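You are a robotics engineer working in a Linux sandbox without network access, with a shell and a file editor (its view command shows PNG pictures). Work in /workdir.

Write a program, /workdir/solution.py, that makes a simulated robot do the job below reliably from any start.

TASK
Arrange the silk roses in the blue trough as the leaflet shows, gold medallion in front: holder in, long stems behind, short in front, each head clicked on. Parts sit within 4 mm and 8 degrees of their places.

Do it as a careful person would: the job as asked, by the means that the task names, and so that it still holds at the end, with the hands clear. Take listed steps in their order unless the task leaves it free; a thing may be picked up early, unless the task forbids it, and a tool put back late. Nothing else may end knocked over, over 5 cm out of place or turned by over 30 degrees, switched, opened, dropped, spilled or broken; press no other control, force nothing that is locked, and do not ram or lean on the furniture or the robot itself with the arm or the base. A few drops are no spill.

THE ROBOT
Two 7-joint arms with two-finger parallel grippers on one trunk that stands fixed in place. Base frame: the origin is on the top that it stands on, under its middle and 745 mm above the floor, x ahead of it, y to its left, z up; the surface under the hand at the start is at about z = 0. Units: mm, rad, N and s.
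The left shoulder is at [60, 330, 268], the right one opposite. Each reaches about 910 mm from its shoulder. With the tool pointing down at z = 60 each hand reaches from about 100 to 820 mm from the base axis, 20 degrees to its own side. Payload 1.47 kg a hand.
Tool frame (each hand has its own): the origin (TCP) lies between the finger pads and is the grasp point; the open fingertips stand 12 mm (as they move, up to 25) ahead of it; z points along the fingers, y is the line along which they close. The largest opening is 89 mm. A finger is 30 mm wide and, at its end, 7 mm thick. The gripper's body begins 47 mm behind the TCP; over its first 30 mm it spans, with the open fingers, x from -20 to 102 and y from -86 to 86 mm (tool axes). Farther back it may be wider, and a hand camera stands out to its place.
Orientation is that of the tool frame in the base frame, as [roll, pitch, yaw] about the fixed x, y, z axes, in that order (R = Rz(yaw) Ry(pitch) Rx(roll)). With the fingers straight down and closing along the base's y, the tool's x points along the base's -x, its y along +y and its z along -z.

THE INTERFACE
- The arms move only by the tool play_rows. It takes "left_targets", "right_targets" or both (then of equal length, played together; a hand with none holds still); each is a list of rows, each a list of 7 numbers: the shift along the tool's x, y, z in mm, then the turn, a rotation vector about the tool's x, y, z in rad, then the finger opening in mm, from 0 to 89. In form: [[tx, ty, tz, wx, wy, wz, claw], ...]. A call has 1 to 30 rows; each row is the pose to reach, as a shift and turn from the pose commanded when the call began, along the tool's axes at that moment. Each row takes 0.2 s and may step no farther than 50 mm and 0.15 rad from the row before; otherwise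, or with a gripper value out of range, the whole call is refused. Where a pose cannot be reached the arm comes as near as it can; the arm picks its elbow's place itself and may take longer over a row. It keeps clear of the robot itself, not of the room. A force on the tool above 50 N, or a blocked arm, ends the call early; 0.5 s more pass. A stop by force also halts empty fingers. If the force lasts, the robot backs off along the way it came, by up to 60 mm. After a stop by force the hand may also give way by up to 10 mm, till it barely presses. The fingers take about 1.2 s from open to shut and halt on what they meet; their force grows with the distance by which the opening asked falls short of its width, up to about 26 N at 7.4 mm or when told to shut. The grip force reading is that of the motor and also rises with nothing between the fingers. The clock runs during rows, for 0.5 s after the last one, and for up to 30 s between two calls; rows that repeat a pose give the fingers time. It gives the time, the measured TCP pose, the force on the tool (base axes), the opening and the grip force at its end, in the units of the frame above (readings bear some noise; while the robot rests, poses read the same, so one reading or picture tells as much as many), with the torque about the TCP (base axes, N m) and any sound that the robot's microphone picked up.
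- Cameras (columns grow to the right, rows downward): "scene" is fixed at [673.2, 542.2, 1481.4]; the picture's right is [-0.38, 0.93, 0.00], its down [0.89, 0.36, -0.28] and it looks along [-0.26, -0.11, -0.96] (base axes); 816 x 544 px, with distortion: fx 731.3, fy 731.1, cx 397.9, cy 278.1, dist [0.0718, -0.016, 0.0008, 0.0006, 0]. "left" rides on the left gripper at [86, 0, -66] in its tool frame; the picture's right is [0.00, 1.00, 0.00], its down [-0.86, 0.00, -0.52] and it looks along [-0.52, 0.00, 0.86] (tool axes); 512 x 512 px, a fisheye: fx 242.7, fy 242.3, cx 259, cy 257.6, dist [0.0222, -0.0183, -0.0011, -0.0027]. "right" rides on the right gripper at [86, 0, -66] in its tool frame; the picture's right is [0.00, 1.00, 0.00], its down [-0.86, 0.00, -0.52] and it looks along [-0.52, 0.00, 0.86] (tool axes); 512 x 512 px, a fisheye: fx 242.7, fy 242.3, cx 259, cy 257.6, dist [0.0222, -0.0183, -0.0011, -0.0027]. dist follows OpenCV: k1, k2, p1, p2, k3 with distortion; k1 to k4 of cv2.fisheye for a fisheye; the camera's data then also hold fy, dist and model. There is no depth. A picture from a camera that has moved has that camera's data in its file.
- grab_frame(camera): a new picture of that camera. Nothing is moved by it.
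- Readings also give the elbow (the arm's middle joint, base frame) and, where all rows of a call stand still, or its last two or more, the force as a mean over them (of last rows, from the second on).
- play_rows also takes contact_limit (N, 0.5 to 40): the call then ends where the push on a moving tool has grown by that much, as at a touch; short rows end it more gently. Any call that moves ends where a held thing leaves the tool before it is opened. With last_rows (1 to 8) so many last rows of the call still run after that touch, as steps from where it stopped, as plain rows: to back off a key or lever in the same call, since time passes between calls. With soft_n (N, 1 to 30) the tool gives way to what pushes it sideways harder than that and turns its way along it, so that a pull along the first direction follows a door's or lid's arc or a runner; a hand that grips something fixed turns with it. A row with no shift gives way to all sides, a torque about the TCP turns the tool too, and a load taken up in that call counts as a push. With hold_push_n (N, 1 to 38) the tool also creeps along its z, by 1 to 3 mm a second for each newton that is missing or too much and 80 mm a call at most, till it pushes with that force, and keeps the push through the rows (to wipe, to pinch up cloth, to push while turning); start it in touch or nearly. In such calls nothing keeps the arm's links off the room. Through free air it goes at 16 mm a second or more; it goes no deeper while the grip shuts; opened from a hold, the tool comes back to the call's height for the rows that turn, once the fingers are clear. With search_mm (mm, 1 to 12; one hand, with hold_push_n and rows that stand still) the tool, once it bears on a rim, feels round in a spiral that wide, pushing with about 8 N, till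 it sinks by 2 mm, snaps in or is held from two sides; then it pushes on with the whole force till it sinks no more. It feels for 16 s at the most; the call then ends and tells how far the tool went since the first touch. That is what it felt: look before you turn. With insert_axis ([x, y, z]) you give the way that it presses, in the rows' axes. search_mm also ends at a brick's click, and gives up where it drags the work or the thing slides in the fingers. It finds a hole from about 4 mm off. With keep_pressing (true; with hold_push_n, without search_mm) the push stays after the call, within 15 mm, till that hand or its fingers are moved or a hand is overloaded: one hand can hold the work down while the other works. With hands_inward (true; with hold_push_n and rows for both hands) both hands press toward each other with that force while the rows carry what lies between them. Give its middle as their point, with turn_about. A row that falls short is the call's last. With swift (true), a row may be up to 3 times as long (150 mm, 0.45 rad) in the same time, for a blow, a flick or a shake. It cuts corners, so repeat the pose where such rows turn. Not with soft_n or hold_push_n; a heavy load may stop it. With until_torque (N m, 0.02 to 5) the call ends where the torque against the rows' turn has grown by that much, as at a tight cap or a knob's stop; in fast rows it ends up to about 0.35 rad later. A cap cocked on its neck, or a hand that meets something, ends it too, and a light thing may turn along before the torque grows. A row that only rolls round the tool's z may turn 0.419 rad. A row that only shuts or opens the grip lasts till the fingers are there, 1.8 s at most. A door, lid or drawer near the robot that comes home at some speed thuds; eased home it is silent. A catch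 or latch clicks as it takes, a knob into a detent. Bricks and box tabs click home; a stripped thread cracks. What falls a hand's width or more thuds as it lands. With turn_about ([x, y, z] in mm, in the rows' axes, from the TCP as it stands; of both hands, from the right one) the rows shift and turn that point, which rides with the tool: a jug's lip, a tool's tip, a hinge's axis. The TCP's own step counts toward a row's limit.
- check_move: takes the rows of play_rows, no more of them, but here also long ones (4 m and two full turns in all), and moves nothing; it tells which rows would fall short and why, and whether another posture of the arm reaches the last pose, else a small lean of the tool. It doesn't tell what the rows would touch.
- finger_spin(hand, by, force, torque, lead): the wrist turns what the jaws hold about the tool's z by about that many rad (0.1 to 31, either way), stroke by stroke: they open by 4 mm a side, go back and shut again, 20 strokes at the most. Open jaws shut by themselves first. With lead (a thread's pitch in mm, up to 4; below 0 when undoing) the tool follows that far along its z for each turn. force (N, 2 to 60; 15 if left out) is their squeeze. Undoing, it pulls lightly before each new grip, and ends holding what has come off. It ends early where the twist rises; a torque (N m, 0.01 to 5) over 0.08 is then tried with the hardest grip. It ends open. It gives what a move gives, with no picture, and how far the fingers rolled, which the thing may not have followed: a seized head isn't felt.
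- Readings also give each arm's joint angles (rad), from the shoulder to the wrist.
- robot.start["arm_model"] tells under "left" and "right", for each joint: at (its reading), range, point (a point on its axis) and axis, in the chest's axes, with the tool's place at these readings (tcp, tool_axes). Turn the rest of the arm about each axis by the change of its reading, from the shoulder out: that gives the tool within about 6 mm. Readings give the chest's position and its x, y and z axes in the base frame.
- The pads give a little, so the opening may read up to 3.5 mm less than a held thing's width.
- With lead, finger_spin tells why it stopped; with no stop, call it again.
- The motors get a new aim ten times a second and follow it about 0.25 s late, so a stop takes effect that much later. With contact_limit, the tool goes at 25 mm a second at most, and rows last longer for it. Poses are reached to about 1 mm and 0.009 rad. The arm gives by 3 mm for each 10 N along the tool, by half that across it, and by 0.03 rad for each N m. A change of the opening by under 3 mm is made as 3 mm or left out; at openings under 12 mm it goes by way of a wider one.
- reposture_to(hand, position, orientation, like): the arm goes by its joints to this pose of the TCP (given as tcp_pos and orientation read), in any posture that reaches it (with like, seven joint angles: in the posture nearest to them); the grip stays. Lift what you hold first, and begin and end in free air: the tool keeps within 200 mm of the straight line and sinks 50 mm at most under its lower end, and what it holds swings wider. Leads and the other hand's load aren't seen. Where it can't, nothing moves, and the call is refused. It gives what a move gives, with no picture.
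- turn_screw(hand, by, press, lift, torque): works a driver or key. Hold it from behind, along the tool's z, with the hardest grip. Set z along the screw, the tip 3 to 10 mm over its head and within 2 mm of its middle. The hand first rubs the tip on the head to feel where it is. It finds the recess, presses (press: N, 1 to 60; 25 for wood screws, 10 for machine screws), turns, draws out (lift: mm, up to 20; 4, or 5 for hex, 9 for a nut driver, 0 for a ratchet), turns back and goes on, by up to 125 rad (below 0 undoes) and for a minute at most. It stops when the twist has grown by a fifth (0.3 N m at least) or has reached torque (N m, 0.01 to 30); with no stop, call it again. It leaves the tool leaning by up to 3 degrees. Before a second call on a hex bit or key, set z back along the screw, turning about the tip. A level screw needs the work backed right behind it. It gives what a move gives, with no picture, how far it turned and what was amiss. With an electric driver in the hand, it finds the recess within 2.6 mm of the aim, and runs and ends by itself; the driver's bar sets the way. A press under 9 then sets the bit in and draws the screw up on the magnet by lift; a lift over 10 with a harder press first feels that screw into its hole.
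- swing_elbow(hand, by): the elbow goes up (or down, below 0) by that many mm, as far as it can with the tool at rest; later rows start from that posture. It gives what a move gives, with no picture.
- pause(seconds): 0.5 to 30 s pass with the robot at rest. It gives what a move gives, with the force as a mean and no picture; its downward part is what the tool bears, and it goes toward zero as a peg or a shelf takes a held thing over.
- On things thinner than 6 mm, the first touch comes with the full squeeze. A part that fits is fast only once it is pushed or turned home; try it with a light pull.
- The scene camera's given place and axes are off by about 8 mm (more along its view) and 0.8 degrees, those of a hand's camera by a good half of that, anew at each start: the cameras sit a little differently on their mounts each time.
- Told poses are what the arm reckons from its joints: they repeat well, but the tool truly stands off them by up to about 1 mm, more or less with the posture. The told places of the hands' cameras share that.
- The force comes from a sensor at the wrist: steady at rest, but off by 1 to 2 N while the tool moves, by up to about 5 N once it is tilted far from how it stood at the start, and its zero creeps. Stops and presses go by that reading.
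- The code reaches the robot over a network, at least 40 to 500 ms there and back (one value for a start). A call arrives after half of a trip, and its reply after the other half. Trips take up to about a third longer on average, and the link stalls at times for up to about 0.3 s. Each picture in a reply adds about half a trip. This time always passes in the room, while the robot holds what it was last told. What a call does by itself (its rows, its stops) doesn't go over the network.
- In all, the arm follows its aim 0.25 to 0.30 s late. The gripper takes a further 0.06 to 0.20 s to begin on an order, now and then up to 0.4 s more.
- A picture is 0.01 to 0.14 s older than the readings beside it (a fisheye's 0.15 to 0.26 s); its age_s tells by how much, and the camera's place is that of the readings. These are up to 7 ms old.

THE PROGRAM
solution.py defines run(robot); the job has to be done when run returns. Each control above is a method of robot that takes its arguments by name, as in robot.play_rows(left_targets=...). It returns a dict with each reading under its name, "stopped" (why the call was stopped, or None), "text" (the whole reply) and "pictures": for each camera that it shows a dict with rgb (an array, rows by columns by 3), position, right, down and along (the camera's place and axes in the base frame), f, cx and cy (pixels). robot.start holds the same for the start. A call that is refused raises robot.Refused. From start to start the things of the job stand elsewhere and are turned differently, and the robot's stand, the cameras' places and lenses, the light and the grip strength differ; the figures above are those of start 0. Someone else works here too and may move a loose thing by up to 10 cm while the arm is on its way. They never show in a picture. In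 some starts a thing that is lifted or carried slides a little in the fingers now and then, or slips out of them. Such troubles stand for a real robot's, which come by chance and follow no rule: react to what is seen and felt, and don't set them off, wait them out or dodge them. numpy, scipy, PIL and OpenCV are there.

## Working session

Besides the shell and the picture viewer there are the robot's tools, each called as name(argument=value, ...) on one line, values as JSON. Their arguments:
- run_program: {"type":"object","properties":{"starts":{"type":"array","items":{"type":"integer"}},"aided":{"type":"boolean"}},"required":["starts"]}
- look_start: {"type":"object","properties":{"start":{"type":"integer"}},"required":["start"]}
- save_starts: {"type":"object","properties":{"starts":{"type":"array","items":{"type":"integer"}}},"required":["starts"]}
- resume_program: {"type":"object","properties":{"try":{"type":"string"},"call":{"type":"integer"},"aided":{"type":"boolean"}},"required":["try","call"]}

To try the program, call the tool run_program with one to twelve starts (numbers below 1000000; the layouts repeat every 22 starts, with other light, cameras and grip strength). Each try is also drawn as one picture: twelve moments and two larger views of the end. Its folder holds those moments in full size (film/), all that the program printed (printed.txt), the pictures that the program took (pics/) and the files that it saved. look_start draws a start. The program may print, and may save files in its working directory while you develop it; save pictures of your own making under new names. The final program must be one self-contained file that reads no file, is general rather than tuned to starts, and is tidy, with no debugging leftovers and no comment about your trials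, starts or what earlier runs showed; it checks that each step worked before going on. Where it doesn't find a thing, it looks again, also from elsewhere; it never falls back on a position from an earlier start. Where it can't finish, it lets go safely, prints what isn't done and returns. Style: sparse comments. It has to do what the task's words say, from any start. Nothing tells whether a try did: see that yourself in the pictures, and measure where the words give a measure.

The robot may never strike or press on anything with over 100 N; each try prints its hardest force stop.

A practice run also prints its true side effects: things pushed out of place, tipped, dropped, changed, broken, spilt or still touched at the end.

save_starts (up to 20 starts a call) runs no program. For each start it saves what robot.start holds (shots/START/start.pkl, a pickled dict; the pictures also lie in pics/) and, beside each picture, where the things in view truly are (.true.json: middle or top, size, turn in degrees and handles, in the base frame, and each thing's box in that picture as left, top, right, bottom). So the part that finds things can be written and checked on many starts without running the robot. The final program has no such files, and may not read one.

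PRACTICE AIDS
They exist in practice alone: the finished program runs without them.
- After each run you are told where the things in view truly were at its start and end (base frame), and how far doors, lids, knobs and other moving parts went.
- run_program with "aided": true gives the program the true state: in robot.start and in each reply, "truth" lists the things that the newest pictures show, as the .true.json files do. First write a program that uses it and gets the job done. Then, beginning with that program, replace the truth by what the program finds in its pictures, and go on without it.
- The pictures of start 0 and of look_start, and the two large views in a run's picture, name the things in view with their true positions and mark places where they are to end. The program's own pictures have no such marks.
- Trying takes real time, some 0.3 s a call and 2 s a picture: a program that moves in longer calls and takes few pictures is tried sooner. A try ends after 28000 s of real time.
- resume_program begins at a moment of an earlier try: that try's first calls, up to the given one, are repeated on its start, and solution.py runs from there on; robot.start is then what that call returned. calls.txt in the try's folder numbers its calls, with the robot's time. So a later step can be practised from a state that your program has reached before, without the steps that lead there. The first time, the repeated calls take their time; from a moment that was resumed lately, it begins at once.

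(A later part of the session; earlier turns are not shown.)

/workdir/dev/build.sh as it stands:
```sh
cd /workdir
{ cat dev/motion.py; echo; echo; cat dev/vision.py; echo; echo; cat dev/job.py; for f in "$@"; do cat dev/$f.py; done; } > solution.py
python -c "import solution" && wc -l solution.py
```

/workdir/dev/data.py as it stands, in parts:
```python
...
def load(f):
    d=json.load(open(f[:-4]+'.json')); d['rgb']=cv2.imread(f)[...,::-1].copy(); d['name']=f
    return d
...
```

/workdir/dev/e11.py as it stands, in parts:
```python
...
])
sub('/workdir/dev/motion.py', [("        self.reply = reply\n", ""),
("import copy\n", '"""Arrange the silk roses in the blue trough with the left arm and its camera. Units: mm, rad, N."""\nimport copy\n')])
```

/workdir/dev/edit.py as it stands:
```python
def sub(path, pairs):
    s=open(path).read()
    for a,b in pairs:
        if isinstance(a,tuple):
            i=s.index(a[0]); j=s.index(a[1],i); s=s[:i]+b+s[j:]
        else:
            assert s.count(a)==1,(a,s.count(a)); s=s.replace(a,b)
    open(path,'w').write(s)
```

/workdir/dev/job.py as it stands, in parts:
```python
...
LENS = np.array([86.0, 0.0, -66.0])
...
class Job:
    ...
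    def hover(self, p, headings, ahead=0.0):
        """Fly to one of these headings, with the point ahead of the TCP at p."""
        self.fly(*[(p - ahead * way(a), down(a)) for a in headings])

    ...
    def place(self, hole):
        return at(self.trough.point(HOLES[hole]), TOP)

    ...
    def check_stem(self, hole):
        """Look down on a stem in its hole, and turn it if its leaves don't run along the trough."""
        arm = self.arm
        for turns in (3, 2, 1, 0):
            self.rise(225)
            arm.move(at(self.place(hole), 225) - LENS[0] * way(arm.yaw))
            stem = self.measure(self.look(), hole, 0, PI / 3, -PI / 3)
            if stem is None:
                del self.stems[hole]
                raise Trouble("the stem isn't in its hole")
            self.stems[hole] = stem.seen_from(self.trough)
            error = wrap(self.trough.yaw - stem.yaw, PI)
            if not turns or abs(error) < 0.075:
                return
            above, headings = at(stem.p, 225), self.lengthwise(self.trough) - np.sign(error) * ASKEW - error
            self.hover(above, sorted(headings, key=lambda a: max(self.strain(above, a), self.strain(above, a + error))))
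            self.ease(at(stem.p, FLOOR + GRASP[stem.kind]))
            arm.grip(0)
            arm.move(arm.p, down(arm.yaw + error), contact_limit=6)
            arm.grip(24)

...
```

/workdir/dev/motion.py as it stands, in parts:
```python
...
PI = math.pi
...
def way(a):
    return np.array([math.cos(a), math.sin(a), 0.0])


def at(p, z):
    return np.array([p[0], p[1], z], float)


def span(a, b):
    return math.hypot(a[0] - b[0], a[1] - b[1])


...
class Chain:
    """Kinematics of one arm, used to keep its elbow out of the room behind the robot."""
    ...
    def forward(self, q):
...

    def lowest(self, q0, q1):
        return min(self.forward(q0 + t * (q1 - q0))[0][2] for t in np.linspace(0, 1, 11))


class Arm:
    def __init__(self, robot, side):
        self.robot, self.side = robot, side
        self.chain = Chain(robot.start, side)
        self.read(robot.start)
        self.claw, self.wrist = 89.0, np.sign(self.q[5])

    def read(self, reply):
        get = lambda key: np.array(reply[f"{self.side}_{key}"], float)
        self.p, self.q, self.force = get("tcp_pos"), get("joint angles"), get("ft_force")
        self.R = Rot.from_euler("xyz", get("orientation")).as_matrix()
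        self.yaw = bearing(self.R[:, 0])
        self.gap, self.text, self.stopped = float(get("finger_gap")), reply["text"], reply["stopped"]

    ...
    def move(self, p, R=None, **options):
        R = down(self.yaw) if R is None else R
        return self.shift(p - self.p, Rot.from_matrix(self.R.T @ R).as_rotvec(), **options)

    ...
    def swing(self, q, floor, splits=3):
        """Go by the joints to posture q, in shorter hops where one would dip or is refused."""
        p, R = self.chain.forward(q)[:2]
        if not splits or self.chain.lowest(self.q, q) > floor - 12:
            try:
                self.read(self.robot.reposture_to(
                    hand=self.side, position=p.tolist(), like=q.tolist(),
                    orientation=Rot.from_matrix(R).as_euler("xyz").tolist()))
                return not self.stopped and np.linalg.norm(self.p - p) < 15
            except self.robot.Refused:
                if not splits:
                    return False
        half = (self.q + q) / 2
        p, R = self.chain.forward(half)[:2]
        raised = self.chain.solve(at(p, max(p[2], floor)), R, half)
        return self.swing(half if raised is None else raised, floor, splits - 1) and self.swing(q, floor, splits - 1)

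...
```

```bash
cd /workdir/dev; PYTHONPATH=. python - <<'E'
from edit import sub
sub('motion.py', [
('''    def lowest(self, q0, q1):
        return min(self.forward(q0 + t * (q1 - q0))[0][2] for t in np.linspace(0, 1, 11))
''','''    def direct(self, q0, q1, floor):
        """Whether the joints' straight way keeps the tool up and near its line, so that the arm makes no detour."""
        path = np.array([self.forward(q)[0] for q in np.linspace(q0, q1, 11)])
        astray = np.linalg.norm(path - np.linspace(path[0], path[-1], 11), axis=1)
        return path[:, 2].min() > floor - 12 and astray.max() < 120
'''),
('self.chain.lowest(self.q, q) > floor - 12:', 'self.chain.direct(self.q, q, floor):'),
('in shorter hops where one would dip or is refused.', 'in shorter hops where one would dip or stray, or is refused.'),
])
sub('job.py', [
('''            arm.move(at(self.place(hole), 225) - LENS[0] * way(arm.yaw))
''','''            self.hover(at(self.place(hole), 225), arm.yaw + np.array([0, 0.3, -0.3, PI]), LENS[0])
''')])
E
cat > qlog.py <<'E'

QLOG = []
def _wrap_robot(robot):
    class R:
        Refused, start = robot.Refused, robot.start
        def __getattr__(s, name):
            f = getattr(robot, name)
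            def g(**k):
                try: rep = f(**k)
                except robot.Refused as e:
                    QLOG.append(dict(call=name, refused=str(e)[:200], like=k.get('like'))); raise
                if 'left_joint angles' in rep:
                    fr = _sys._getframe(1); st = []
                    while fr and len(st) < 9: st.append(fr.f_code.co_name); fr = fr.f_back
                    QLOG.append(dict(call=name, t=rep['time_s'], q=list(rep['left_joint angles']), like=k.get('like'), by='<'.join(x for x in st if x not in ('g', 'swing', 'travel', 'fly', 'play', '<lambda>')),
                                     lean=[l for l in rep['text'].split('\n') if 'leant' in l]))
                return rep
            return g
    return R()
def run(robot):
    try: Job(_wrap_robot(robot)).run()
    finally: json.dump(QLOG, open('qlog.json', 'w'))
E
cat > k4.py <<'E'
import json,glob,sys,pickle,numpy as np
exec(open('/workdir/dev/motion.py').read())
np.set_printoptions(precision=2,suppress=True,linewidth=220)
ch=Chain(pickle.load(open('/workdir/shots/16/start.pkl','rb')),'left')
for f in sorted(sum((glob.glob(f'/workdir/runs/{a}*/qlog.json') for a in sys.argv[1:]),[])):
    L=json.load(open(f)); ref=[l for l in L if 'refused' in l]; L=[l for l in L if 't' in l]
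    rows=[(b['t']-a['t'],np.abs(np.subtract(b['q'],a['q'])).max(),a,b) for a,b in zip(L,L[1:]) if b['call']=='reposture_to']
    ex=np.array([r[0]-1.1*r[1] for r in rows]); base=np.median(ex)
    Q=np.array([l['q'] for l in L]); E=np.array([ch.forward(q)[2][2] for q in Q])
    print(f.split('/')[-2],'T',L[-1]['t'],'n',len(rows),'refused',len(ref),'base %.1f'%base,'q1 %.1f..%.1f q2min %.2f elbow x %d'%(Q[:,0].min(),Q[:,0].max(),Q[:,1].min(),E[:,0].min()),'lean',[(l['t'],l['lean'],l['by'][:40]) for l in L if l['lean']])
    for r in ref[:3]: print('    refused',r['refused'][:150])
    for e,(dt,dq,a,b) in zip(ex,rows):
        if e-base>1.3 or np.abs(np.subtract(b['q'],b['like'])).max()>0.6:
            P=[ch.forward(q) for q in np.linspace(a['q'],b['q'],21)]
            cam=min(span(p+90*R[:,0],ch.shoulder) for p,R,_,_ in P); mast=min(span(p+90*R[:,0],(0,0)) for p,R,_,_ in P)
            print('   t',b['t'],'dt %.1f dq %.1f err %.2f'%(dt,dq,np.abs(np.subtract(b['q'],b['like'])).max()),np.array(a['q']),np.array(b['q']),'cam %d mast %d'%(cam,mast),b['by'][:30])
E
cd ..; sh dev/build.sh dbg qlog
```

```text
1529 solution.py
```

run_program(starts=[1140,19,120,674,1006,1003], aided=true)

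```text
start 1140: the program ran to its end; ended at 707 s after 438 calls; force stops 0; side effects: none; picture: runs/082_start1140/film.png
truly, at the start (base frame, mm): blue flower trough middle [351.0, 300.0, 47.0], turned 90.0 degrees; green stem holder middle [496.0, 300.0, 43.0], turned 90.0 degrees; long rose stem middle [327.0, -30.0, 73.0], turned -180.0 degrees; long rose stem middle [327.0, 45.0, 73.0], turned -180.0 degrees; long rose stem middle [327.0, 120.0, 73.0], turned -180.0 degrees; short rose stem middle [440.0, -48.0, 56.0], turned -15.0 degrees; short rose stem middle [457.0, 45.0, 56.0], turned -180.0 degrees; short rose stem middle [457.0, 120.0, 56.0], turned -180.0 degrees; white silk rose middle [456.0, 557.0, 42.0], turned 90.0 degrees; red silk rose middle [336.0, 475.0, 42.0], turned 90.0 degrees; white silk rose middle [336.0, 639.0, 42.0], turned 90.0 degrees; pink silk rose middle [456.0, 475.0, 42.0], turned 90.0 degrees; yellow silk rose middle [456.0, 639.0, 42.0], turned 90.0 degrees; pink silk rose middle [336.0, 557.0, 42.0], turned 90.0 degrees; brown work board middle [396.0, 300.0, 16.0], turned 90.0 degrees
truly, at the end (base frame, mm): blue flower trough middle [351.0, 300.0, 47.0], turned 90.0 degrees; green stem holder middle [352.0, 298.0, 70.0], turned 90.0 degrees; long rose stem middle [324.0, 233.0, 108.0], turned 89.0 degrees; long rose stem middle [324.0, 364.0, 108.0], turned 89.0 degrees; long rose stem middle [324.0, 298.0, 108.0], turned 89.0 degrees; short rose stem middle [380.0, 232.0, 91.0], turned 89.0 degrees; short rose stem middle [379.0, 364.0, 91.0], turned 89.0 degrees; short rose stem middle [379.0, 298.0, 91.0], turned 90.0 degrees; white silk rose middle [324.0, 233.0, 185.0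], turned 88.0 degrees; red silk rose middle [324.0, 298.0, 185.0], turned 88.0 degrees; white silk rose middle [324.0, 364.0, 185.0], turned 88.0 degrees; pink silk rose middle [380.0, 232.0, 150.0], turned 88.0 degrees; yellow silk rose middle [379.0, 298.0, 150.0], turned 88.0 degrees; pink silk rose middle [379.0, 364.0, 150.0], turned 89.0 degrees; brown work board middle [396.0, 300.0, 16.0], turned 90.0 degrees

start 19: the program ran to its end; ended at 765 s after 482 calls; force stops 0; side effects: none; picture: runs/082_start19/film.png
truly, at the start (base frame, mm): blue flower trough middle [349.0, 191.0, 47.0], turned 87.0 degrees; green stem holder middle [494.0, 183.0, 43.0], turned 87.0 degrees; long rose stem middle [307.0, -137.0, 73.0], turned 177.0 degrees; long rose stem middle [311.0, -63.0, 73.0], turned 177.0 degrees; long rose stem middle [315.0, 12.0, 73.0], turned 177.0 degrees; short rose stem middle [437.0, -144.0, 56.0], turned 177.0 degrees; short rose stem middle [441.0, -69.0, 56.0], turned 177.0 degrees; short rose stem middle [445.0, 6.0, 56.0], turned 177.0 degrees; white silk rose middle [467.0, 442.0, 42.0], turned 87.0 degrees; red silk rose middle [343.0, 366.0, 42.0], turned 87.0 degrees; white silk rose middle [352.0, 530.0, 42.0], turned 87.0 degrees; pink silk rose middle [463.0, 360.0, 42.0], turned 87.0 degrees; yellow silk rose middle [472.0, 524.0, 42.0], turned 87.0 degrees; pink silk rose middle [348.0, 448.0, 42.0], turned 87.0 degrees
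truly, at the end (base frame, mm): blue flower trough middle [349.0, 191.0, 47.0], turned 87.0 degrees; green stem holder middle [349.0, 192.0, 70.0], turned 87.0 degrees; long rose stem middle [317.0, 127.0, 108.0], turned 87.0 degrees; long rose stem middle [325.0, 260.0, 108.0], turned 87.0 degrees; long rose stem middle [321.0, 194.0, 108.0], turned 88.0 degrees; short rose stem middle [373.0, 125.0, 91.0], turned 87.0 degrees; short rose stem middle [381.0, 257.0, 91.0], turned 87.0 degrees; short rose stem middle [377.0, 191.0, 91.0], turned 87.0 degrees; white silk rose middle [317.0, 127.0, 185.0], turned 85.0 degrees; red silk rose middle [321.0, 194.0, 185.0], turned 85.0 degrees; white silk rose middle [325.0, 259.0, 185.0], turned 85.0 degrees; pink silk rose middle [373.0, 125.0, 150.0], turned 85.0 degrees; yellow silk rose middle [377.0, 191.0, 150.0], turned 85.0 degrees; pink silk rose middle [380.0, 257.0, 150.0], turned 85.0 degrees; brown work board middle [394.0, 188.0, 16.0], turned 87.0 degrees

start 120: the program ran to its end; ended at 783 s after 513 calls; force stops 0; side effects: none; picture: runs/082_start120/film.png
truly, at the start (base frame, mm): blue flower trough middle [257.0, 328.0, 47.0], turned -75.0 degrees; green stem holder middle [421.0, 311.0, 43.0], turned 92.0 degrees; long rose stem middle [262.0, -25.0, 73.0], turned -178.0 degrees; long rose stem middle [260.0, 50.0, 73.0], turned -178.0 degrees; long rose stem middle [257.0, 125.0, 73.0], turned -178.0 degrees; short rose stem middle [392.0, -20.0, 56.0], turned -178.0 degrees; short rose stem middle [390.0, 55.0, 56.0], turned -178.0 degrees; short rose stem middle [387.0, 130.0, 56.0], turned -178.0 degrees; white silk rose middle [372.0, 566.0, 42.0],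 turned 92.0 degrees; red silk rose middle [255.0, 480.0, 42.0], turned 92.0 degrees; white silk rose middle [249.0, 644.0, 42.0], turned 92.0 degrees; pink silk rose middle [374.0, 484.0, 42.0], turned 92.0 degrees; yellow silk rose middle [369.0, 648.0, 42.0], turned 92.0 degrees; pink silk rose middle [252.0, 562.0, 42.0], turned 92.0 degrees; rose leaflet middle [24.0, 654.0, 133.0], turned 90.0 degrees; brown work board middle [321.0, 307.0, 16.0], turned 92.0 degrees
truly, at the end (base frame, mm): blue flower trough middle [257.0, 328.0, 47.0], turned -75.0 degrees; green stem holder middle [255.0, 327.0, 70.0], turned 105.0 degrees; long rose stem middle [264.0, 398.0, 108.0], turned -76.0 degrees; long rose stem middle [299.0, 270.0, 108.0], turned -75.0 degrees; long rose stem middle [282.0, 334.0, 108.0], turned -75.0 degrees; short rose stem middle [211.0, 383.0, 91.0], turned -76.0 degrees; short rose stem middle [246.0, 257.0, 91.0], turned -76.0 degrees; short rose stem middle [227.0, 320.0, 91.0], turned -74.0 degrees; white silk rose middle [264.0, 398.0, 185.0], turned -77.0 degrees; red silk rose middle [282.0, 334.0, 185.0], turned -77.0 degrees; white silk rose middle [299.0, 270.0, 185.0], turned -77.0 degrees; pink silk rose middle [211.0, 383.0, 150.0], turned -77.0 degrees; yellow silk rose middle [227.0, 320.0, 150.0], turned -77.0 degrees; pink silk rose middle [246.0, 257.0, 150.0], turned -76.0 degrees; brown work board middle [321.0, 307.0, 16.0], turned 92.0 degrees; rose leaflet middle [24.0, 654.0, 133.0], turned 90.0 degrees

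start 674: the program ran to its end; ended at 1008 s after 568 calls; force stops 0; side effects: none; picture: runs/082_start674/film.png
truly, at the start (base frame, mm): blue flower trough middle [311.0, 327.0, 47.0], turned 91.0 degrees; green stem holder middle [456.0, 330.0, 43.0], turned 91.0 degrees; long rose stem middle [281.0, -20.0, 22.0], turned 55.0 degrees; long rose stem middle [291.0, 72.0, 73.0], turned -179.0 degrees; long rose stem middle [289.0, 147.0, 73.0], turned -179.0 degrees; short rose stem middle [422.0, 0.0, 56.0], turned -179.0 degrees; short rose stem middle [421.0, 74.0, 56.0], turned -179.0 degrees; short rose stem middle [419.0, 149.0, 56.0], turned -179.0 degrees; white silk rose middle [411.0, 586.0, 42.0], turned 91.0 degrees; red silk rose middle [292.0, 502.0, 42.0], turned 91.0 degrees; white silk rose middle [289.0, 666.0, 42.0], turned 91.0 degrees; pink silk rose middle [412.0, 504.0, 42.0], turned 91.0 degrees; yellow silk rose middle [409.0, 668.0, 42.0], turned 91.0 degrees; pink silk rose middle [291.0, 584.0, 42.0], turned 91.0 degrees; rose leaflet middle [9.0, 658.0, 133.0], turned 89.0 degrees; brown work board middle [356.0, 328.0, 16.0], turned 91.0 degrees
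truly, at the end (base frame, mm): blue flower trough middle [311.0, 327.0, 47.0], turned 91.0 degrees; green stem holder middle [310.0, 329.0, 70.0], turned 91.0 degrees; long rose stem middle [283.0, 262.0, 108.0], turned -92.0 degrees; long rose stem middle [281.0, 394.0, 108.0], turned 91.0 degrees; long rose stem middle [282.0, 329.0, 108.0], turned 90.0 degrees; short rose stem middle [339.0, 264.0, 91.0], turned 91.0 degrees; short rose stem middle [338.0, 395.0, 91.0], turned 92.0 degrees; short rose stem middle [338.0, 330.0, 91.0], turned 92.0 degrees; white silk rose middle [283.0, 262.0, 185.0], turned 92.0 degrees; red silk rose middle [282.0, 329.0, 185.0], turned 92.0 degrees; white silk rose middle [281.0, 394.0, 185.0], turned 91.0 degrees; pink silk rose middle [339.0, 264.0, 150.0], turned 89.0 degrees; yellow silk rose middle [338.0, 330.0, 150.0], turned 90.0 degrees; pink silk rose middle [338.0, 395.0, 150.0], turned 90.0 degrees; brown work board middle [356.0, 328.0, 16.0], turned 91.0 degrees

start 1006: the program ran to its end; ended at 1094 s after 539 calls; force stops 0; side effects: none; picture: runs/082_start1006/film.png
truly, at the start (base frame, mm): blue flower trough middle [300.0, 312.0, 47.0], turned 90.0 degrees; green stem holder middle [445.0, 312.0, 43.0], turned 90.0 degrees; long rose stem middle [276.0, -19.0, 73.0], turned -180.0 degrees; long rose stem middle [276.0, 56.0, 73.0], turned -180.0 degrees; long rose stem middle [275.0, 131.0, 73.0], turned -180.0 degrees; short rose stem middle [471.0, -80.0, 11.0], turned 58.0 degrees; short rose stem middle [406.0, 57.0, 56.0], turned -180.0 degrees; short rose stem middle [405.0, 132.0, 56.0], turned -180.0 degrees; white silk rose middle [404.0, 569.0, 42.0],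 turned 90.0 degrees; red silk rose middle [284.0, 486.0, 42.0], turned 90.0 degrees; white silk rose middle [283.0, 650.0, 42.0], turned 90.0 degrees; pink silk rose middle [404.0, 487.0, 42.0], turned 90.0 degrees; yellow silk rose middle [403.0, 651.0, 42.0], turned 90.0 degrees; pink silk rose middle [284.0, 568.0, 42.0], turned 90.0 degrees; brown work board middle [345.0, 312.0, 16.0], turned 90.0 degrees
truly, at the end (base frame, mm): blue flower trough middle [300.0, 312.0, 47.0], turned 90.0 degrees; green stem holder middle [300.0, 311.0, 70.0], turned 90.0 degrees; long rose stem middle [271.0, 246.0, 108.0], turned 89.0 degrees; long rose stem middle [271.0, 377.0, 108.0], turned 90.0 degrees; long rose stem middle [272.0, 312.0, 108.0], turned 91.0 degrees; short rose stem middle [328.0, 245.0, 91.0], turned -90.0 degrees; short rose stem middle [327.0, 378.0, 91.0], turned 90.0 degrees; short rose stem middle [327.0, 311.0, 91.0], turned 90.0 degrees; white silk rose middle [271.0, 246.0, 185.0], turned 88.0 degrees; red silk rose middle [272.0, 312.0, 185.0], turned 89.0 degrees; white silk rose middle [271.0, 377.0, 185.0], turned 90.0 degrees; pink silk rose middle [328.0, 245.0, 150.0], turned 89.0 degrees; yellow silk rose middle [327.0, 311.0, 150.0], turned 89.0 degrees; pink silk rose middle [327.0, 378.0, 150.0], turned 89.0 degrees; brown work board middle [345.0, 312.0, 16.0], turned 90.0 degrees

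start 1003: the program ran to its end; ended at 682 s after 452 calls; force stops 0; side effects: none; picture: runs/082_start1003/film.png
truly, at the start (base frame, mm): blue flower trough middle [305.0, 249.0, 47.0], turned 86.0 degrees; green stem holder middle [449.0, 241.0, 43.0], turned 86.0 degrees; long rose stem middle [259.0, -78.0, 73.0], turned 176.0 degrees; long rose stem middle [264.0, -3.0, 73.0], turned 176.0 degrees; long rose stem middle [268.0, 71.0, 73.0], turned 176.0 degrees; short rose stem middle [389.0, -86.0, 56.0], turned 176.0 degrees; short rose stem middle [394.0, -11.0, 56.0], turned 176.0 degrees; short rose stem middle [398.0, 63.0, 56.0], turned 176.0 degrees; white silk rose middle [425.0, 500.0, 42.0], turned 86.0 degrees; red silk rose middle [300.0, 425.0, 42.0], turned 86.0 degrees; white silk rose middle [310.0, 589.0, 42.0], turned 86.0 degrees; pink silk rose middle [420.0, 418.0, 42.0], turned 86.0 degrees; yellow silk rose middle [430.0, 581.0, 42.0], turned 86.0 degrees; pink silk rose middle [305.0, 507.0, 42.0], turned 86.0 degrees; brown work board middle [349.0, 247.0, 16.0], turned 86.0 degrees
truly, at the end (base frame, mm): blue flower trough middle [305.0, 249.0, 47.0], turned 86.0 degrees; green stem holder middle [303.0, 249.0, 70.0], turned 87.0 degrees; long rose stem middle [271.0, 186.0, 108.0], turned 87.0 degrees; long rose stem middle [278.0, 317.0, 108.0], turned 87.0 degrees; long rose stem middle [275.0, 252.0, 108.0], turned 86.0 degrees; short rose stem middle [327.0, 182.0, 91.0], turned 86.0 degrees; short rose stem middle [335.0, 313.0, 91.0], turned 87.0 degrees; short rose stem middle [330.0, 248.0, 91.0], turned 87.0 degrees; white silk rose middle [271.0, 186.0, 185.0], turned 85.0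 degrees; red silk rose middle [275.0, 252.0, 185.0], turned 86.0 degrees; white silk rose middle [278.0, 317.0, 185.0], turned 86.0 degrees; pink silk rose middle [327.0, 182.0, 150.0], turned 86.0 degrees; yellow silk rose middle [330.0, 248.0, 150.0], turned 85.0 degrees; pink silk rose middle [335.0, 313.0, 150.0], turned 85.0 degrees; brown work board middle [349.0, 247.0, 16.0], turned 86.0 degrees
```

```bash
cd /workdir; python dev/k4.py 082 | cut -c1-260; for d in runs/082*; do echo $d; cat $d/printed.txt; done
```

```text
082_start1003 T 681.5 n 91 refused 11 base 0.9 q1 -1.7..2.6 q2min -0.52 elbow x -76 lean []
    refused it found no way there; nothing moved
    refused it found no way there; nothing moved
    refused it found no way there; nothing moved
   t 133.5 dt 5.6 dq 2.4 err 0.07 [-1.19  0.3   0.65  1.59  2.96 -1.31 -0.57] [-0.3   0.16  1.31  1.98  2.97 -1.13  1.81] cam 286 mast 201 hover<pick_stem<plant<attempt<
082_start1006 T 1092.8 n 118 refused 9 base 1.3 q1 -1.6..2.6 q2min -0.54 elbow x -75 lean []
    refused it found no way there; nothing moved
    refused it found no way there; nothing moved
    refused it found no way there; nothing moved
   t 38.9 dt 3.3 dq 0.4 err 0.01 [ 0.61  0.55  0.44  1.2   2.91 -1.44  1.03] [ 0.18  0.38  0.53  1.47  2.95 -1.35  0.71] cam 349 mast 273 hover<survey<prepare<attempt<r
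   t 43.3 dt 4.4 dq 1.6 err 0.08 [ 0.18  0.38  0.53  1.47  2.95 -1.35  0.71] [-1.38  0.24  1.86  1.96  2.9  -1.26  0.56] cam 227 mast 348 hover<survey<prepare<attempt<r
   t 166.2 dt 3.1 dq 0.3 err 0.01 [-1.06  0.3   0.66  1.59  2.95 -1.32 -0.37] [-1.22  0.39  0.51  1.45  2.95 -1.36 -0.69] cam 326 mast 622 hover<survey<take_stock<choose
   t 175.3 dt 9.1 dq 1.5 err 0.04 [-1.22  0.39  0.51  1.45  2.95 -1.36 -0.69] [ 0.33  0.1  -0.24  1.79  2.94 -1.24  0.55] cam 281 mast 463 hover<pick_stem<plant<attempt
082_start1140 T 706.2 n 92 refused 8 base 1.1 q1 -1.7..2.0 q2min -0.64 elbow x -75 lean []
    refused it found no way there; nothing moved
    refused it found no way there; nothing moved
    refused it found no way there; nothing moved
   t 152.4 dt 5.7 dq 2.3 err 0.06 [-0.98  0.55  0.41  1.2   2.93 -1.44 -0.59] [-0.51  0.2   1.33  1.97  2.92 -1.14  1.71] cam 325 mast 268 hover<pick_stem<plant<attempt<
082_start120 T 782.0 n 95 refused 14 base 1.1 q1 -2.0..2.6 q2min -0.69 elbow x -109 lean []
    refused it found no way there; nothing moved
    refused it found no way there; nothing moved
    refused it found no way there; nothing moved
   t 134.7 dt 4.9 dq 1.5 err 0.19 [-1.52  0.27  0.75  1.64  2.96 -1.3  -0.7 ] [ 0.    0.03  0.09  1.9   2.95 -1.21  0.59] cam 256 mast 444 hover<pick_stem<plant<attempt
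082_start19 T 764.7 n 125 refused 11 base 0.9 q1 -2.0..2.6 q2min -0.50 elbow x -76 lean []
    refused it found no way there; nothing moved
    refused it found no way there; nothing moved
    refused it found no way there; nothing moved
   t 141.8 dt 5.4 dq 2.2 err 0.05 [-1.09  0.28  0.71  1.63  2.96 -1.3  -0.37] [ 0.42  0.35  0.62  1.66  2.93 -1.2   1.84] cam 305 mast 253 hover<pick_stem<plant<attempt<
   t 373.1 dt 2.6 dq 0.8 err 0.65 [-1.05  0.2   1.25  1.67  2.96 -1.42 -1.37] [-0.21  0.01  0.51  1.76  2.95 -1.36 -1.1 ] cam 322 mast 526 approach<put_stem<plant
082_start674 T 1006.5 n 119 refused 9 base 1.2 q1 -1.9..2.6 q2min -0.57 elbow x -76 lean []
    refused it found no way there; nothing moved
    refused it found no way there; nothing moved
    refused it found no way there; nothing moved
   t 169.8 dt 8.0 dq 1.5 err 0.02 [-1.13  0.51  0.46  1.27  2.92 -1.41 -0.67] [ 0.37  0.16 -0.29  1.7   2.93 -1.27  0.53] cam 299 mast 481 hover<pick_stem<plant<attempt
runs/082_start1003
runs/082_start1006
runs/082_start1140
runs/082_start120
runs/082_start19
runs/082_start674
```

```bash
cd /workdir; cat > dev/k5.py <<'E'
import json,glob,sys,pickle,numpy as np
exec(open('/workdir/dev/motion.py').read())
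np.set_printoptions(precision=2,suppress=True,linewidth=220)
ch=Chain(pickle.load(open('/workdir/shots/16/start.pkl','rb')),'left')
ok=[];bad=[]
for f in sorted(sum((glob.glob(f'/workdir/runs/{a}*/qlog.json') for a in sys.argv[1:]),[])):
    L=json.load(open(f)); last=None
    for l in L:
        if l['call']=='reposture_to':
            a,b=np.array(last['q']),np.array(l['like'])
            P=[ch.forward(q) for q in np.linspace(a,b,21)]; path=np.array([p[0] for p in P])
            m=dict(dq=np.abs(b-a),stray=np.linalg.norm(path-np.linspace(path[0],path[-1],21),axis=1).max(),dip=min(path[0,2],path[-1,2])-path[:,2].min(),
                   cam=min(span(p+90*R[:,0],ch.shoulder) for p,R,_,_ in P),tilt=max(math.acos(-R[2,2]) for p,R,_,_ in P),a=a,b=b,dt=l.get('t',0)-last['t'])
            (bad if 'refused' in l else ok).append(m)
        if 't' in l: last=l
for m in bad[:24]: print(m['a'],m['b'],'dqmax %.2f j%d stray %d dip %d cam %d tilt %.2f'%(m['dq'].max(),m['dq'].argmax()+1,m['stray'],m['dip'],m['cam'],m['tilt']))
print('ok max per joint',np.max([m['dq'] for m in ok],0),'bad min dq7',np.sort([m['dq'][6] for m in bad]))
print('ok dq7 top',np.sort([m['dq'][6] for m in ok])[-25:])
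E
python dev/k5.py 082
```

```text
Traceback (most recent call last):
  File "/workdir/dev/k5.py", line 13, in <module>
    cam=min(span(p+90*R[:,0],ch.shoulder) for p,R,_,_ in P),tilt=max(math.acos(-R[2,2]) for p,R,_,_ in P),a=a,b=b,dt=l.get('t',0)-last['t'])
                                                                 ~~~^^^^^^^^^^^^^^^^^^^^^^^^^^^^^^^^^^^^^
  File "/workdir/dev/k5.py", line 13, in <genexpr>
    cam=min(span(p+90*R[:,0],ch.shoulder) for p,R,_,_ in P),tilt=max(math.acos(-R[2,2]) for p,R,_,_ in P),a=a,b=b,dt=l.get('t',0)-last['t'])
                                                                     ~~~~~~~~~^^^^^^^^^
ValueError: math domain error
```

```bash
cd /workdir; sed -i 's/math.acos(-R\[2,2\])/math.acos(min(1,-R[2,2]))/' dev/k5.py; python dev/k5.py 082
```

```text
[-0.29  0.32  0.65  1.71  2.94 -1.18 -1.22] [ 1.15 -0.27 -0.68  2.26  2.95 -1.1  -1.06] dqmax 1.44 j1 stray 19 dip 0 cam 249 tilt 0.18
[ 0.47  0.28  0.69  1.62  2.96 -1.32  1.49] [ 0.76 -0.43 -0.46  2.15  2.95 -1.39 -0.92] dqmax 2.40 j7 stray 49 dip 0 cam 190 tilt 0.19
[ 0.81  0.51  0.52  1.27  2.9  -1.42  1.59] [ 1.44 -0.32 -0.63  2.04  2.95 -1.37 -0.42] dqmax 2.01 j7 stray 37 dip 0 cam 195 tilt 0.22
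[ 0.26  0.42  0.58  1.49  2.91 -1.3   1.16] [ 1.33 -0.24 -0.85  2.02  2.95 -1.29 -0.74] dqmax 1.89 j7 stray 30 dip 0 cam 242 tilt 0.22
[ 0.5   0.61  0.55  1.21  2.83 -1.4   1.3 ] [ 1.04 -0.27 -0.79  2.05  2.95 -1.29 -0.97] dqmax 2.27 j7 stray 54 dip 0 cam 259 tilt 0.27
[ 0.87  0.94  0.13  0.56  3.04 -1.64  1.23] [ 1.81 -0.2  -1.13  1.94  2.95 -1.29 -0.54] dqmax 1.78 j7 stray 95 dip 0 cam 249 tilt 0.34
[ 1.29  0.36 -0.42  1.25  2.96 -1.46  0.37] [ 1.81 -0.2  -1.13  1.94  2.95 -1.29 -0.54] dqmax 0.91 j7 stray 36 dip 0 cam 249 tilt 0.34
[-0.99  0.22  0.89  1.73  2.96 -1.29 -1.46] [ 1.84 -0.2  -1.17  1.98  2.95 -1.25 -0.67] dqmax 2.82 j1 stray 33 dip 3 cam 260 tilt 0.18
[-1.01  0.5   0.66  1.34  2.84 -1.4  -1.77] [ 1.33 -0.24 -0.86  2.06  2.95 -1.24 -0.87] dqmax 2.34 j1 stray 67 dip 0 cam 256 tilt 0.25
[-0.98  0.32  0.71  1.58  2.93 -1.32 -1.65] [ 1.42 -0.31 -0.64  2.16  2.95 -1.24 -0.54] dqmax 2.40 j1 stray 63 dip 0 cam 204 tilt 0.19
[-1.72  0.2   1.06  1.78  2.96 -1.27 -2.03] [ 0.72 -0.42 -0.46  2.27  2.95 -1.26 -1.05] dqmax 2.44 j1 stray 41 dip 5 cam 218 tilt 0.21
[-0.55  0.28  0.72  1.77  2.95 -1.16 -1.34] [ 0.81 -0.32 -0.58  2.31  2.95 -1.11 -1.23] dqmax 1.35 j1 stray 17 dip 1 cam 250 tilt 0.17
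[-0.12  0.15  1.14  1.81  3.   -1.27  1.42] [ 0.48 -0.44 -0.46  2.16  2.95 -1.39 -1.13] dqmax 2.55 j7 stray 51 dip 1 cam 183 tilt 0.21
[ 0.58  0.33  0.59  1.53  2.95 -1.33  1.55] [ 1.11 -0.41 -0.5   2.13  2.95 -1.38 -0.54] dqmax 2.09 j7 stray 34 dip 0 cam 178 tilt 0.19
[ 0.03  0.3   0.62  1.66  2.96 -1.25  1.06] [ 0.97 -0.29 -0.72  2.07  2.95 -1.29 -0.89] dqmax 1.95 j7 stray 25 dip 0 cam 233 tilt 0.18
[ 0.3   0.46  0.55  1.44  2.9  -1.32  1.22] [ 0.75 -0.27 -0.74  2.06  2.95 -1.29 -1.14] dqmax 2.36 j7 stray 50 dip 0 cam 257 tilt 0.22
[-1.1   0.24  0.82  1.69  2.95 -1.29 -1.58] [ 1.3  -0.25 -0.82  2.08  2.95 -1.24 -0.78] dqmax 2.40 j1 stray 34 dip 2 cam 245 tilt 0.18
[-1.12  0.61  0.68  1.18  2.77 -1.47 -1.84] [ 0.97 -0.28 -0.72  2.12  2.95 -1.24 -1.01] dqmax 2.09 j1 stray 79 dip 0 cam 256 tilt 0.28
[-1.08  0.38  0.66  1.49  2.91 -1.34 -1.75] [ 1.07 -0.4  -0.49  2.25  2.95 -1.25 -0.67] dqmax 2.15 j1 stray 70 dip 0 cam 190 tilt 0.20
[-1.54  0.28  0.73  1.63  2.95 -1.31 -2.12] [ 0.43 -0.43 -0.45  2.28  2.95 -1.26 -1.26] dqmax 1.97 j1 stray 46 dip 0 cam 232 tilt 0.19
[-0.38  0.47  0.65  1.51  2.85 -1.26 -1.26] [ 1.31 -0.2  -1.07  2.14  2.95 -1.11 -1.24] dqmax 1.73 j3 stray 33 dip 2 cam 297 tilt 0.25
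[-0.47  0.11  1.22  1.85  3.03 -1.26  1.15] [ 1.   -0.3  -0.68  2.01  2.95 -1.37 -0.84] dqmax 1.99 j7 stray 17 dip 1 cam 205 tilt 0.17
[ 0.27  0.26  0.69  1.63  2.97 -1.31  1.35] [ 0.76 -0.3  -0.69  2.01  2.95 -1.37 -1.1 ] dqmax 2.44 j7 stray 44 dip 0 cam 228 tilt 0.18
[ 0.6   0.48  0.53  1.31  2.89 -1.41  1.49] [ 1.35 -0.27 -0.8   1.96  2.95 -1.36 -0.62] dqmax 2.11 j7 stray 38 dip 0 cam 229 tilt 0.23
ok max per joint [3.12 1.3  2.48 1.27 1.51 1.42 5.15] bad min dq7 [0.02 0.07 0.11 0.16 0.3  0.54 0.56 0.6  0.73 0.76 0.76 0.76 0.79 0.8  0.8  0.81 0.82 0.83 0.86 0.88 0.9  0.91 0.91 0.91 0.94 0.97 1.02 1.08 1.11 1.21 1.45 1.46 1.47 1.47 1.5  1.6  1.78 1.82 1.89 1.9  1.92 1.95 1.96
 1.99 2.01 2.04 2.09 2.11 2.26 2.27 2.32 2.36 2.36 2.39 2.4  2.44 2.55 2.57 3.64 3.81 4.36 4.72]
ok dq7 top [3.91 3.97 3.99 4.   4.01 4.01 4.02 4.05 4.05 4.06 4.06 4.08 4.1  4.18 4.27 4.35 4.41 4.43 4.45 5.14 5.14 5.14 5.15 5.15 5.15]
```

```bash
cd /workdir; cat > dev/k6.py <<'E'
import json,glob,sys,pickle,numpy as np,collections
exec(open('/workdir/dev/motion.py').read())
np.set_printoptions(precision=2,suppress=True,linewidth=220)
ch=Chain(pickle.load(open('/workdir/shots/16/start.pkl','rb')),'left')
rows=[]
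for f in sorted(sum((glob.glob(f'/workdir/runs/{a}*/qlog.json') for a in sys.argv[1:]),[])):
    L=json.load(open(f)); last=None; R_=[]
    for i,l in enumerate(L):
        if l['call']=='reposture_to':
            a,b=np.array(last['q']),np.array(l['like'])
            P=[ch.forward(q) for q in np.linspace(a,b,21)]; Z=np.array([p[1][:,2] for p in P])
            zz=np.linspace(Z[0],Z[-1],21); zz/=np.linalg.norm(zz,axis=1)[:,None]
            dev=np.arccos(np.clip((Z*zz).sum(1),-1,1)).max()
            by=next(x for x in L[i:] if 'by' in x)['by']
            held=any(k in by for k in ('put_stem','put_head','lay_down','set_down')) or by.startswith('hover<put_holder')
            R_.append(dict(dev=dev,held=held,ref='refused' in l,ex=l.get('t',0)-last['t']-1.1*np.abs(np.array(l.get('q',a))-a).max(),a=a,b=b,by=by))
        if 't' in l: last=l
    base=np.median([r['ex'] for r in R_ if not r['ref']])
    for r in R_: r['ex']-=base
    rows+=R_
for held in (0,1):
    for ref in (0,1):
        d=np.array([r['dev'] for r in rows if r['held']==held and r['ref']==ref])
        print('held',held,'refused',ref,len(d),np.histogram(d,[0,.05,.1,.12,.14,.16,.18,.2,.25,.3,.5,1,3])[0])
for r in rows:
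    if not r['ref'] and r['dev']>0.12 and r['held']: print('%.2f ex %.1f'%(r['dev'],r['ex']),r['a'],r['b'],r['by'][:30])
print(np.sort([r['ex'] for r in rows if not r['ref'] and not r['held'] and r['dev']>0.12 and 'pick_stem' not in r['by']])[-15:])
E
python dev/k6.py 082
```

```text
held 0 refused 0 492 [308  50  16  10   4  12  32  17   7  21  15   0]
held 0 refused 1 3 [0 0 0 2 0 0 0 0 0 0 1 0]
held 1 refused 0 148 [52 90  5  0  0  0  1  0  0  0  0  0]
held 1 refused 1 59 [ 1  5  1  0  0  6 16 16 10  4  0  0]
0.18 ex 0.1 [-0.92  0.76  0.64  0.91  2.72 -1.57 -1.78] [-1.5   0.18  1.76  1.93  2.95 -1.25 -1.03] hover<approach<put_head<crown
[0.16 0.18 0.2  0.23 0.28 0.34 0.43 0.59 0.61 0.62 0.69 0.7  0.71 0.84 0.89]
```

```bash
cd /workdir; cat >> dev/k6.py <<'E'
print()
for r in rows:
    if r['ref'] and (r['dev']<0.14 or not r['held']):
        P=[ch.forward(q) for q in np.linspace(r['a'],r['b'],21)]
        print('%.2f'%r['dev'],r['held'],r['a'],r['b'],P[0][0].round(),P[-1][0].round(),'cam %d mast %d'%(min(span(p+90*R[:,0],ch.shoulder) for p,R,_,_ in P),min(span(p+90*R[:,0],(0,0)) for p,R,_,_ in P)),r['by'][:30])
E
python dev/k6.py 082 | tail -11
```

```text
0.09 True [ 1.29  0.36 -0.42  1.25  2.96 -1.46  0.37] [ 1.81 -0.2  -1.13  1.94  2.95 -1.29 -0.54] [359.  11. 358.] [327. 181. 292.] cam 249 mast 290 approach<put_stem
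0.04 True [-0.08  0.14  1.15  1.82  3.   -1.27  1.5 ] [ 0.48 -0.1   0.28  1.94  2.98 -1.32  2.1 ] [260.  50. 279.] [301. 159. 306.] cam 335 mast 177 approach<put_stem
0.08 True [-1.53  0.2   1.23  1.82  2.95 -1.27 -1.56] [-0.64 -0.22  0.45  2.12  2.95 -1.29  0.26] [374. 482. 275.] [295. 425. 287.] cam 163 mast 443 hover<approach<put_head
0.06 True [-1.25  0.27  0.75  1.64  2.95 -1.3  -1.77] [-0.46 -0.08  0.15  1.96  2.95 -1.28  0.13] [369. 566. 275.] [330. 468. 293.] cam 214 mast 499 hover<approach<put_head
0.08 True [-1.85  0.21  0.97  1.75  2.96 -1.28 -2.15] [-0.42 -0.06  0.19  1.96  2.95 -1.26  0.21] [247. 643. 275.] [345. 447. 284.] cam 217 mast 488 hover<approach<put_head
0.10 True [ 1.05  0.92  0.14  0.55  3.03 -1.67  1.43] [ 1.71  0.36 -0.69  1.17  2.99 -1.52  0.52] [ 304. -133.  271.] [279. -40. 403.] cam 354 mast 199 approach<put_stem
0.11 True [ 1.64  0.35 -0.57  1.17  2.94 -1.53  0.55] [ 2.37 -0.19 -1.52  1.78  2.95 -1.38 -0.39] [278. -40. 404.] [318. 126. 318.] cam 260 mast 207 approach<put_stem
0.51 False [-0.47 -0.12  0.59  1.92  1.48 -0.01  0.1 ] [-1.06  0.2   1.27  1.67  2.95 -1.42 -1.37] [677. 318. 505.] [410. 319. 328.] cam 361 mast 580 turn_wrist<approach
0.13 False [-0.47 -0.12  0.59  1.92  1.48 -0.01  0.1 ] [-0.76  0.04  0.93  1.8   2.21 -0.71 -0.63] [677. 318. 505.] [594. 422. 385.] cam 532 mast 756 turn_wrist<approach
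0.14 False [-0.46 -0.12  0.58  1.93  1.42 -0.01  0.15] [-0.76  0.04  0.92  1.8   2.19 -0.71 -0.61] [678. 319. 504.] [595. 425. 387.] cam 534 mast 758 turn_wrist<approach
```

```bash
cd /workdir/dev; PYTHONPATH=. python - <<'E'
from edit import sub
sub('motion.py', [
(('    def direct(self, q0, q1, floor):', 'class Arm:'),
'''    def direct(self, q0, q1, floor, tilt):
        """Whether the joints' straight way keeps the tool up and near its line, so that the arm makes no detour."""
        path = np.array([(p, R[:, 2]) for p, R, _, _ in map(self.forward, np.linspace(q0, q1, 11))])
        astray = np.linalg.norm(path - np.linspace(path[0], path[-1], 11), axis=2)
        return path[:, 0, 2].min() > floor - 12 and (astray < (120, tilt)).all()


'''),
('self.chain.direct(self.q, q, floor):', 'self.chain.direct(self.q, q, floor, 1 if self.claw else 0.1):'),
])
E
sed -n '88,106p' motion.py; cd ..; sh dev/build.sh dbg qlog drop
```

```text
            return []
        outward = bearing(p - self.shoulder)
        roll = bearing(R[:, 0]) - outward
        found = []
        for q5, q6, q7 in ((2.95, -1.2, roll - PI), (0.0, 1.2, roll)):
            for lean in (-0.35, 0.35):
                q = self.solve(p, R, np.array([-outward, lean, 0.0, 2.1, q5, q6, q7]))
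                if q is not None and abs(q[2]) < 1.9:
                    found.append(q)
        return [q for q in found if ((self.forward(q)[2][2:4] - self.shoulder) @ self.ahead).min() > -175]

    def direct(self, q0, q1, floor, tilt):
        """Whether the joints' straight way keeps the tool up and near its line, so that the arm makes no detour."""
        path = np.array([(p, R[:, 2]) for p, R, _, _ in map(self.forward, np.linspace(q0, q1, 11))])
        astray = np.linalg.norm(path - np.linspace(path[0], path[-1], 11), axis=2)
        return path[:, 0, 2].min() > floor - 12 and (astray < (120, tilt)).all()


class Arm:
1551 solution.py
```

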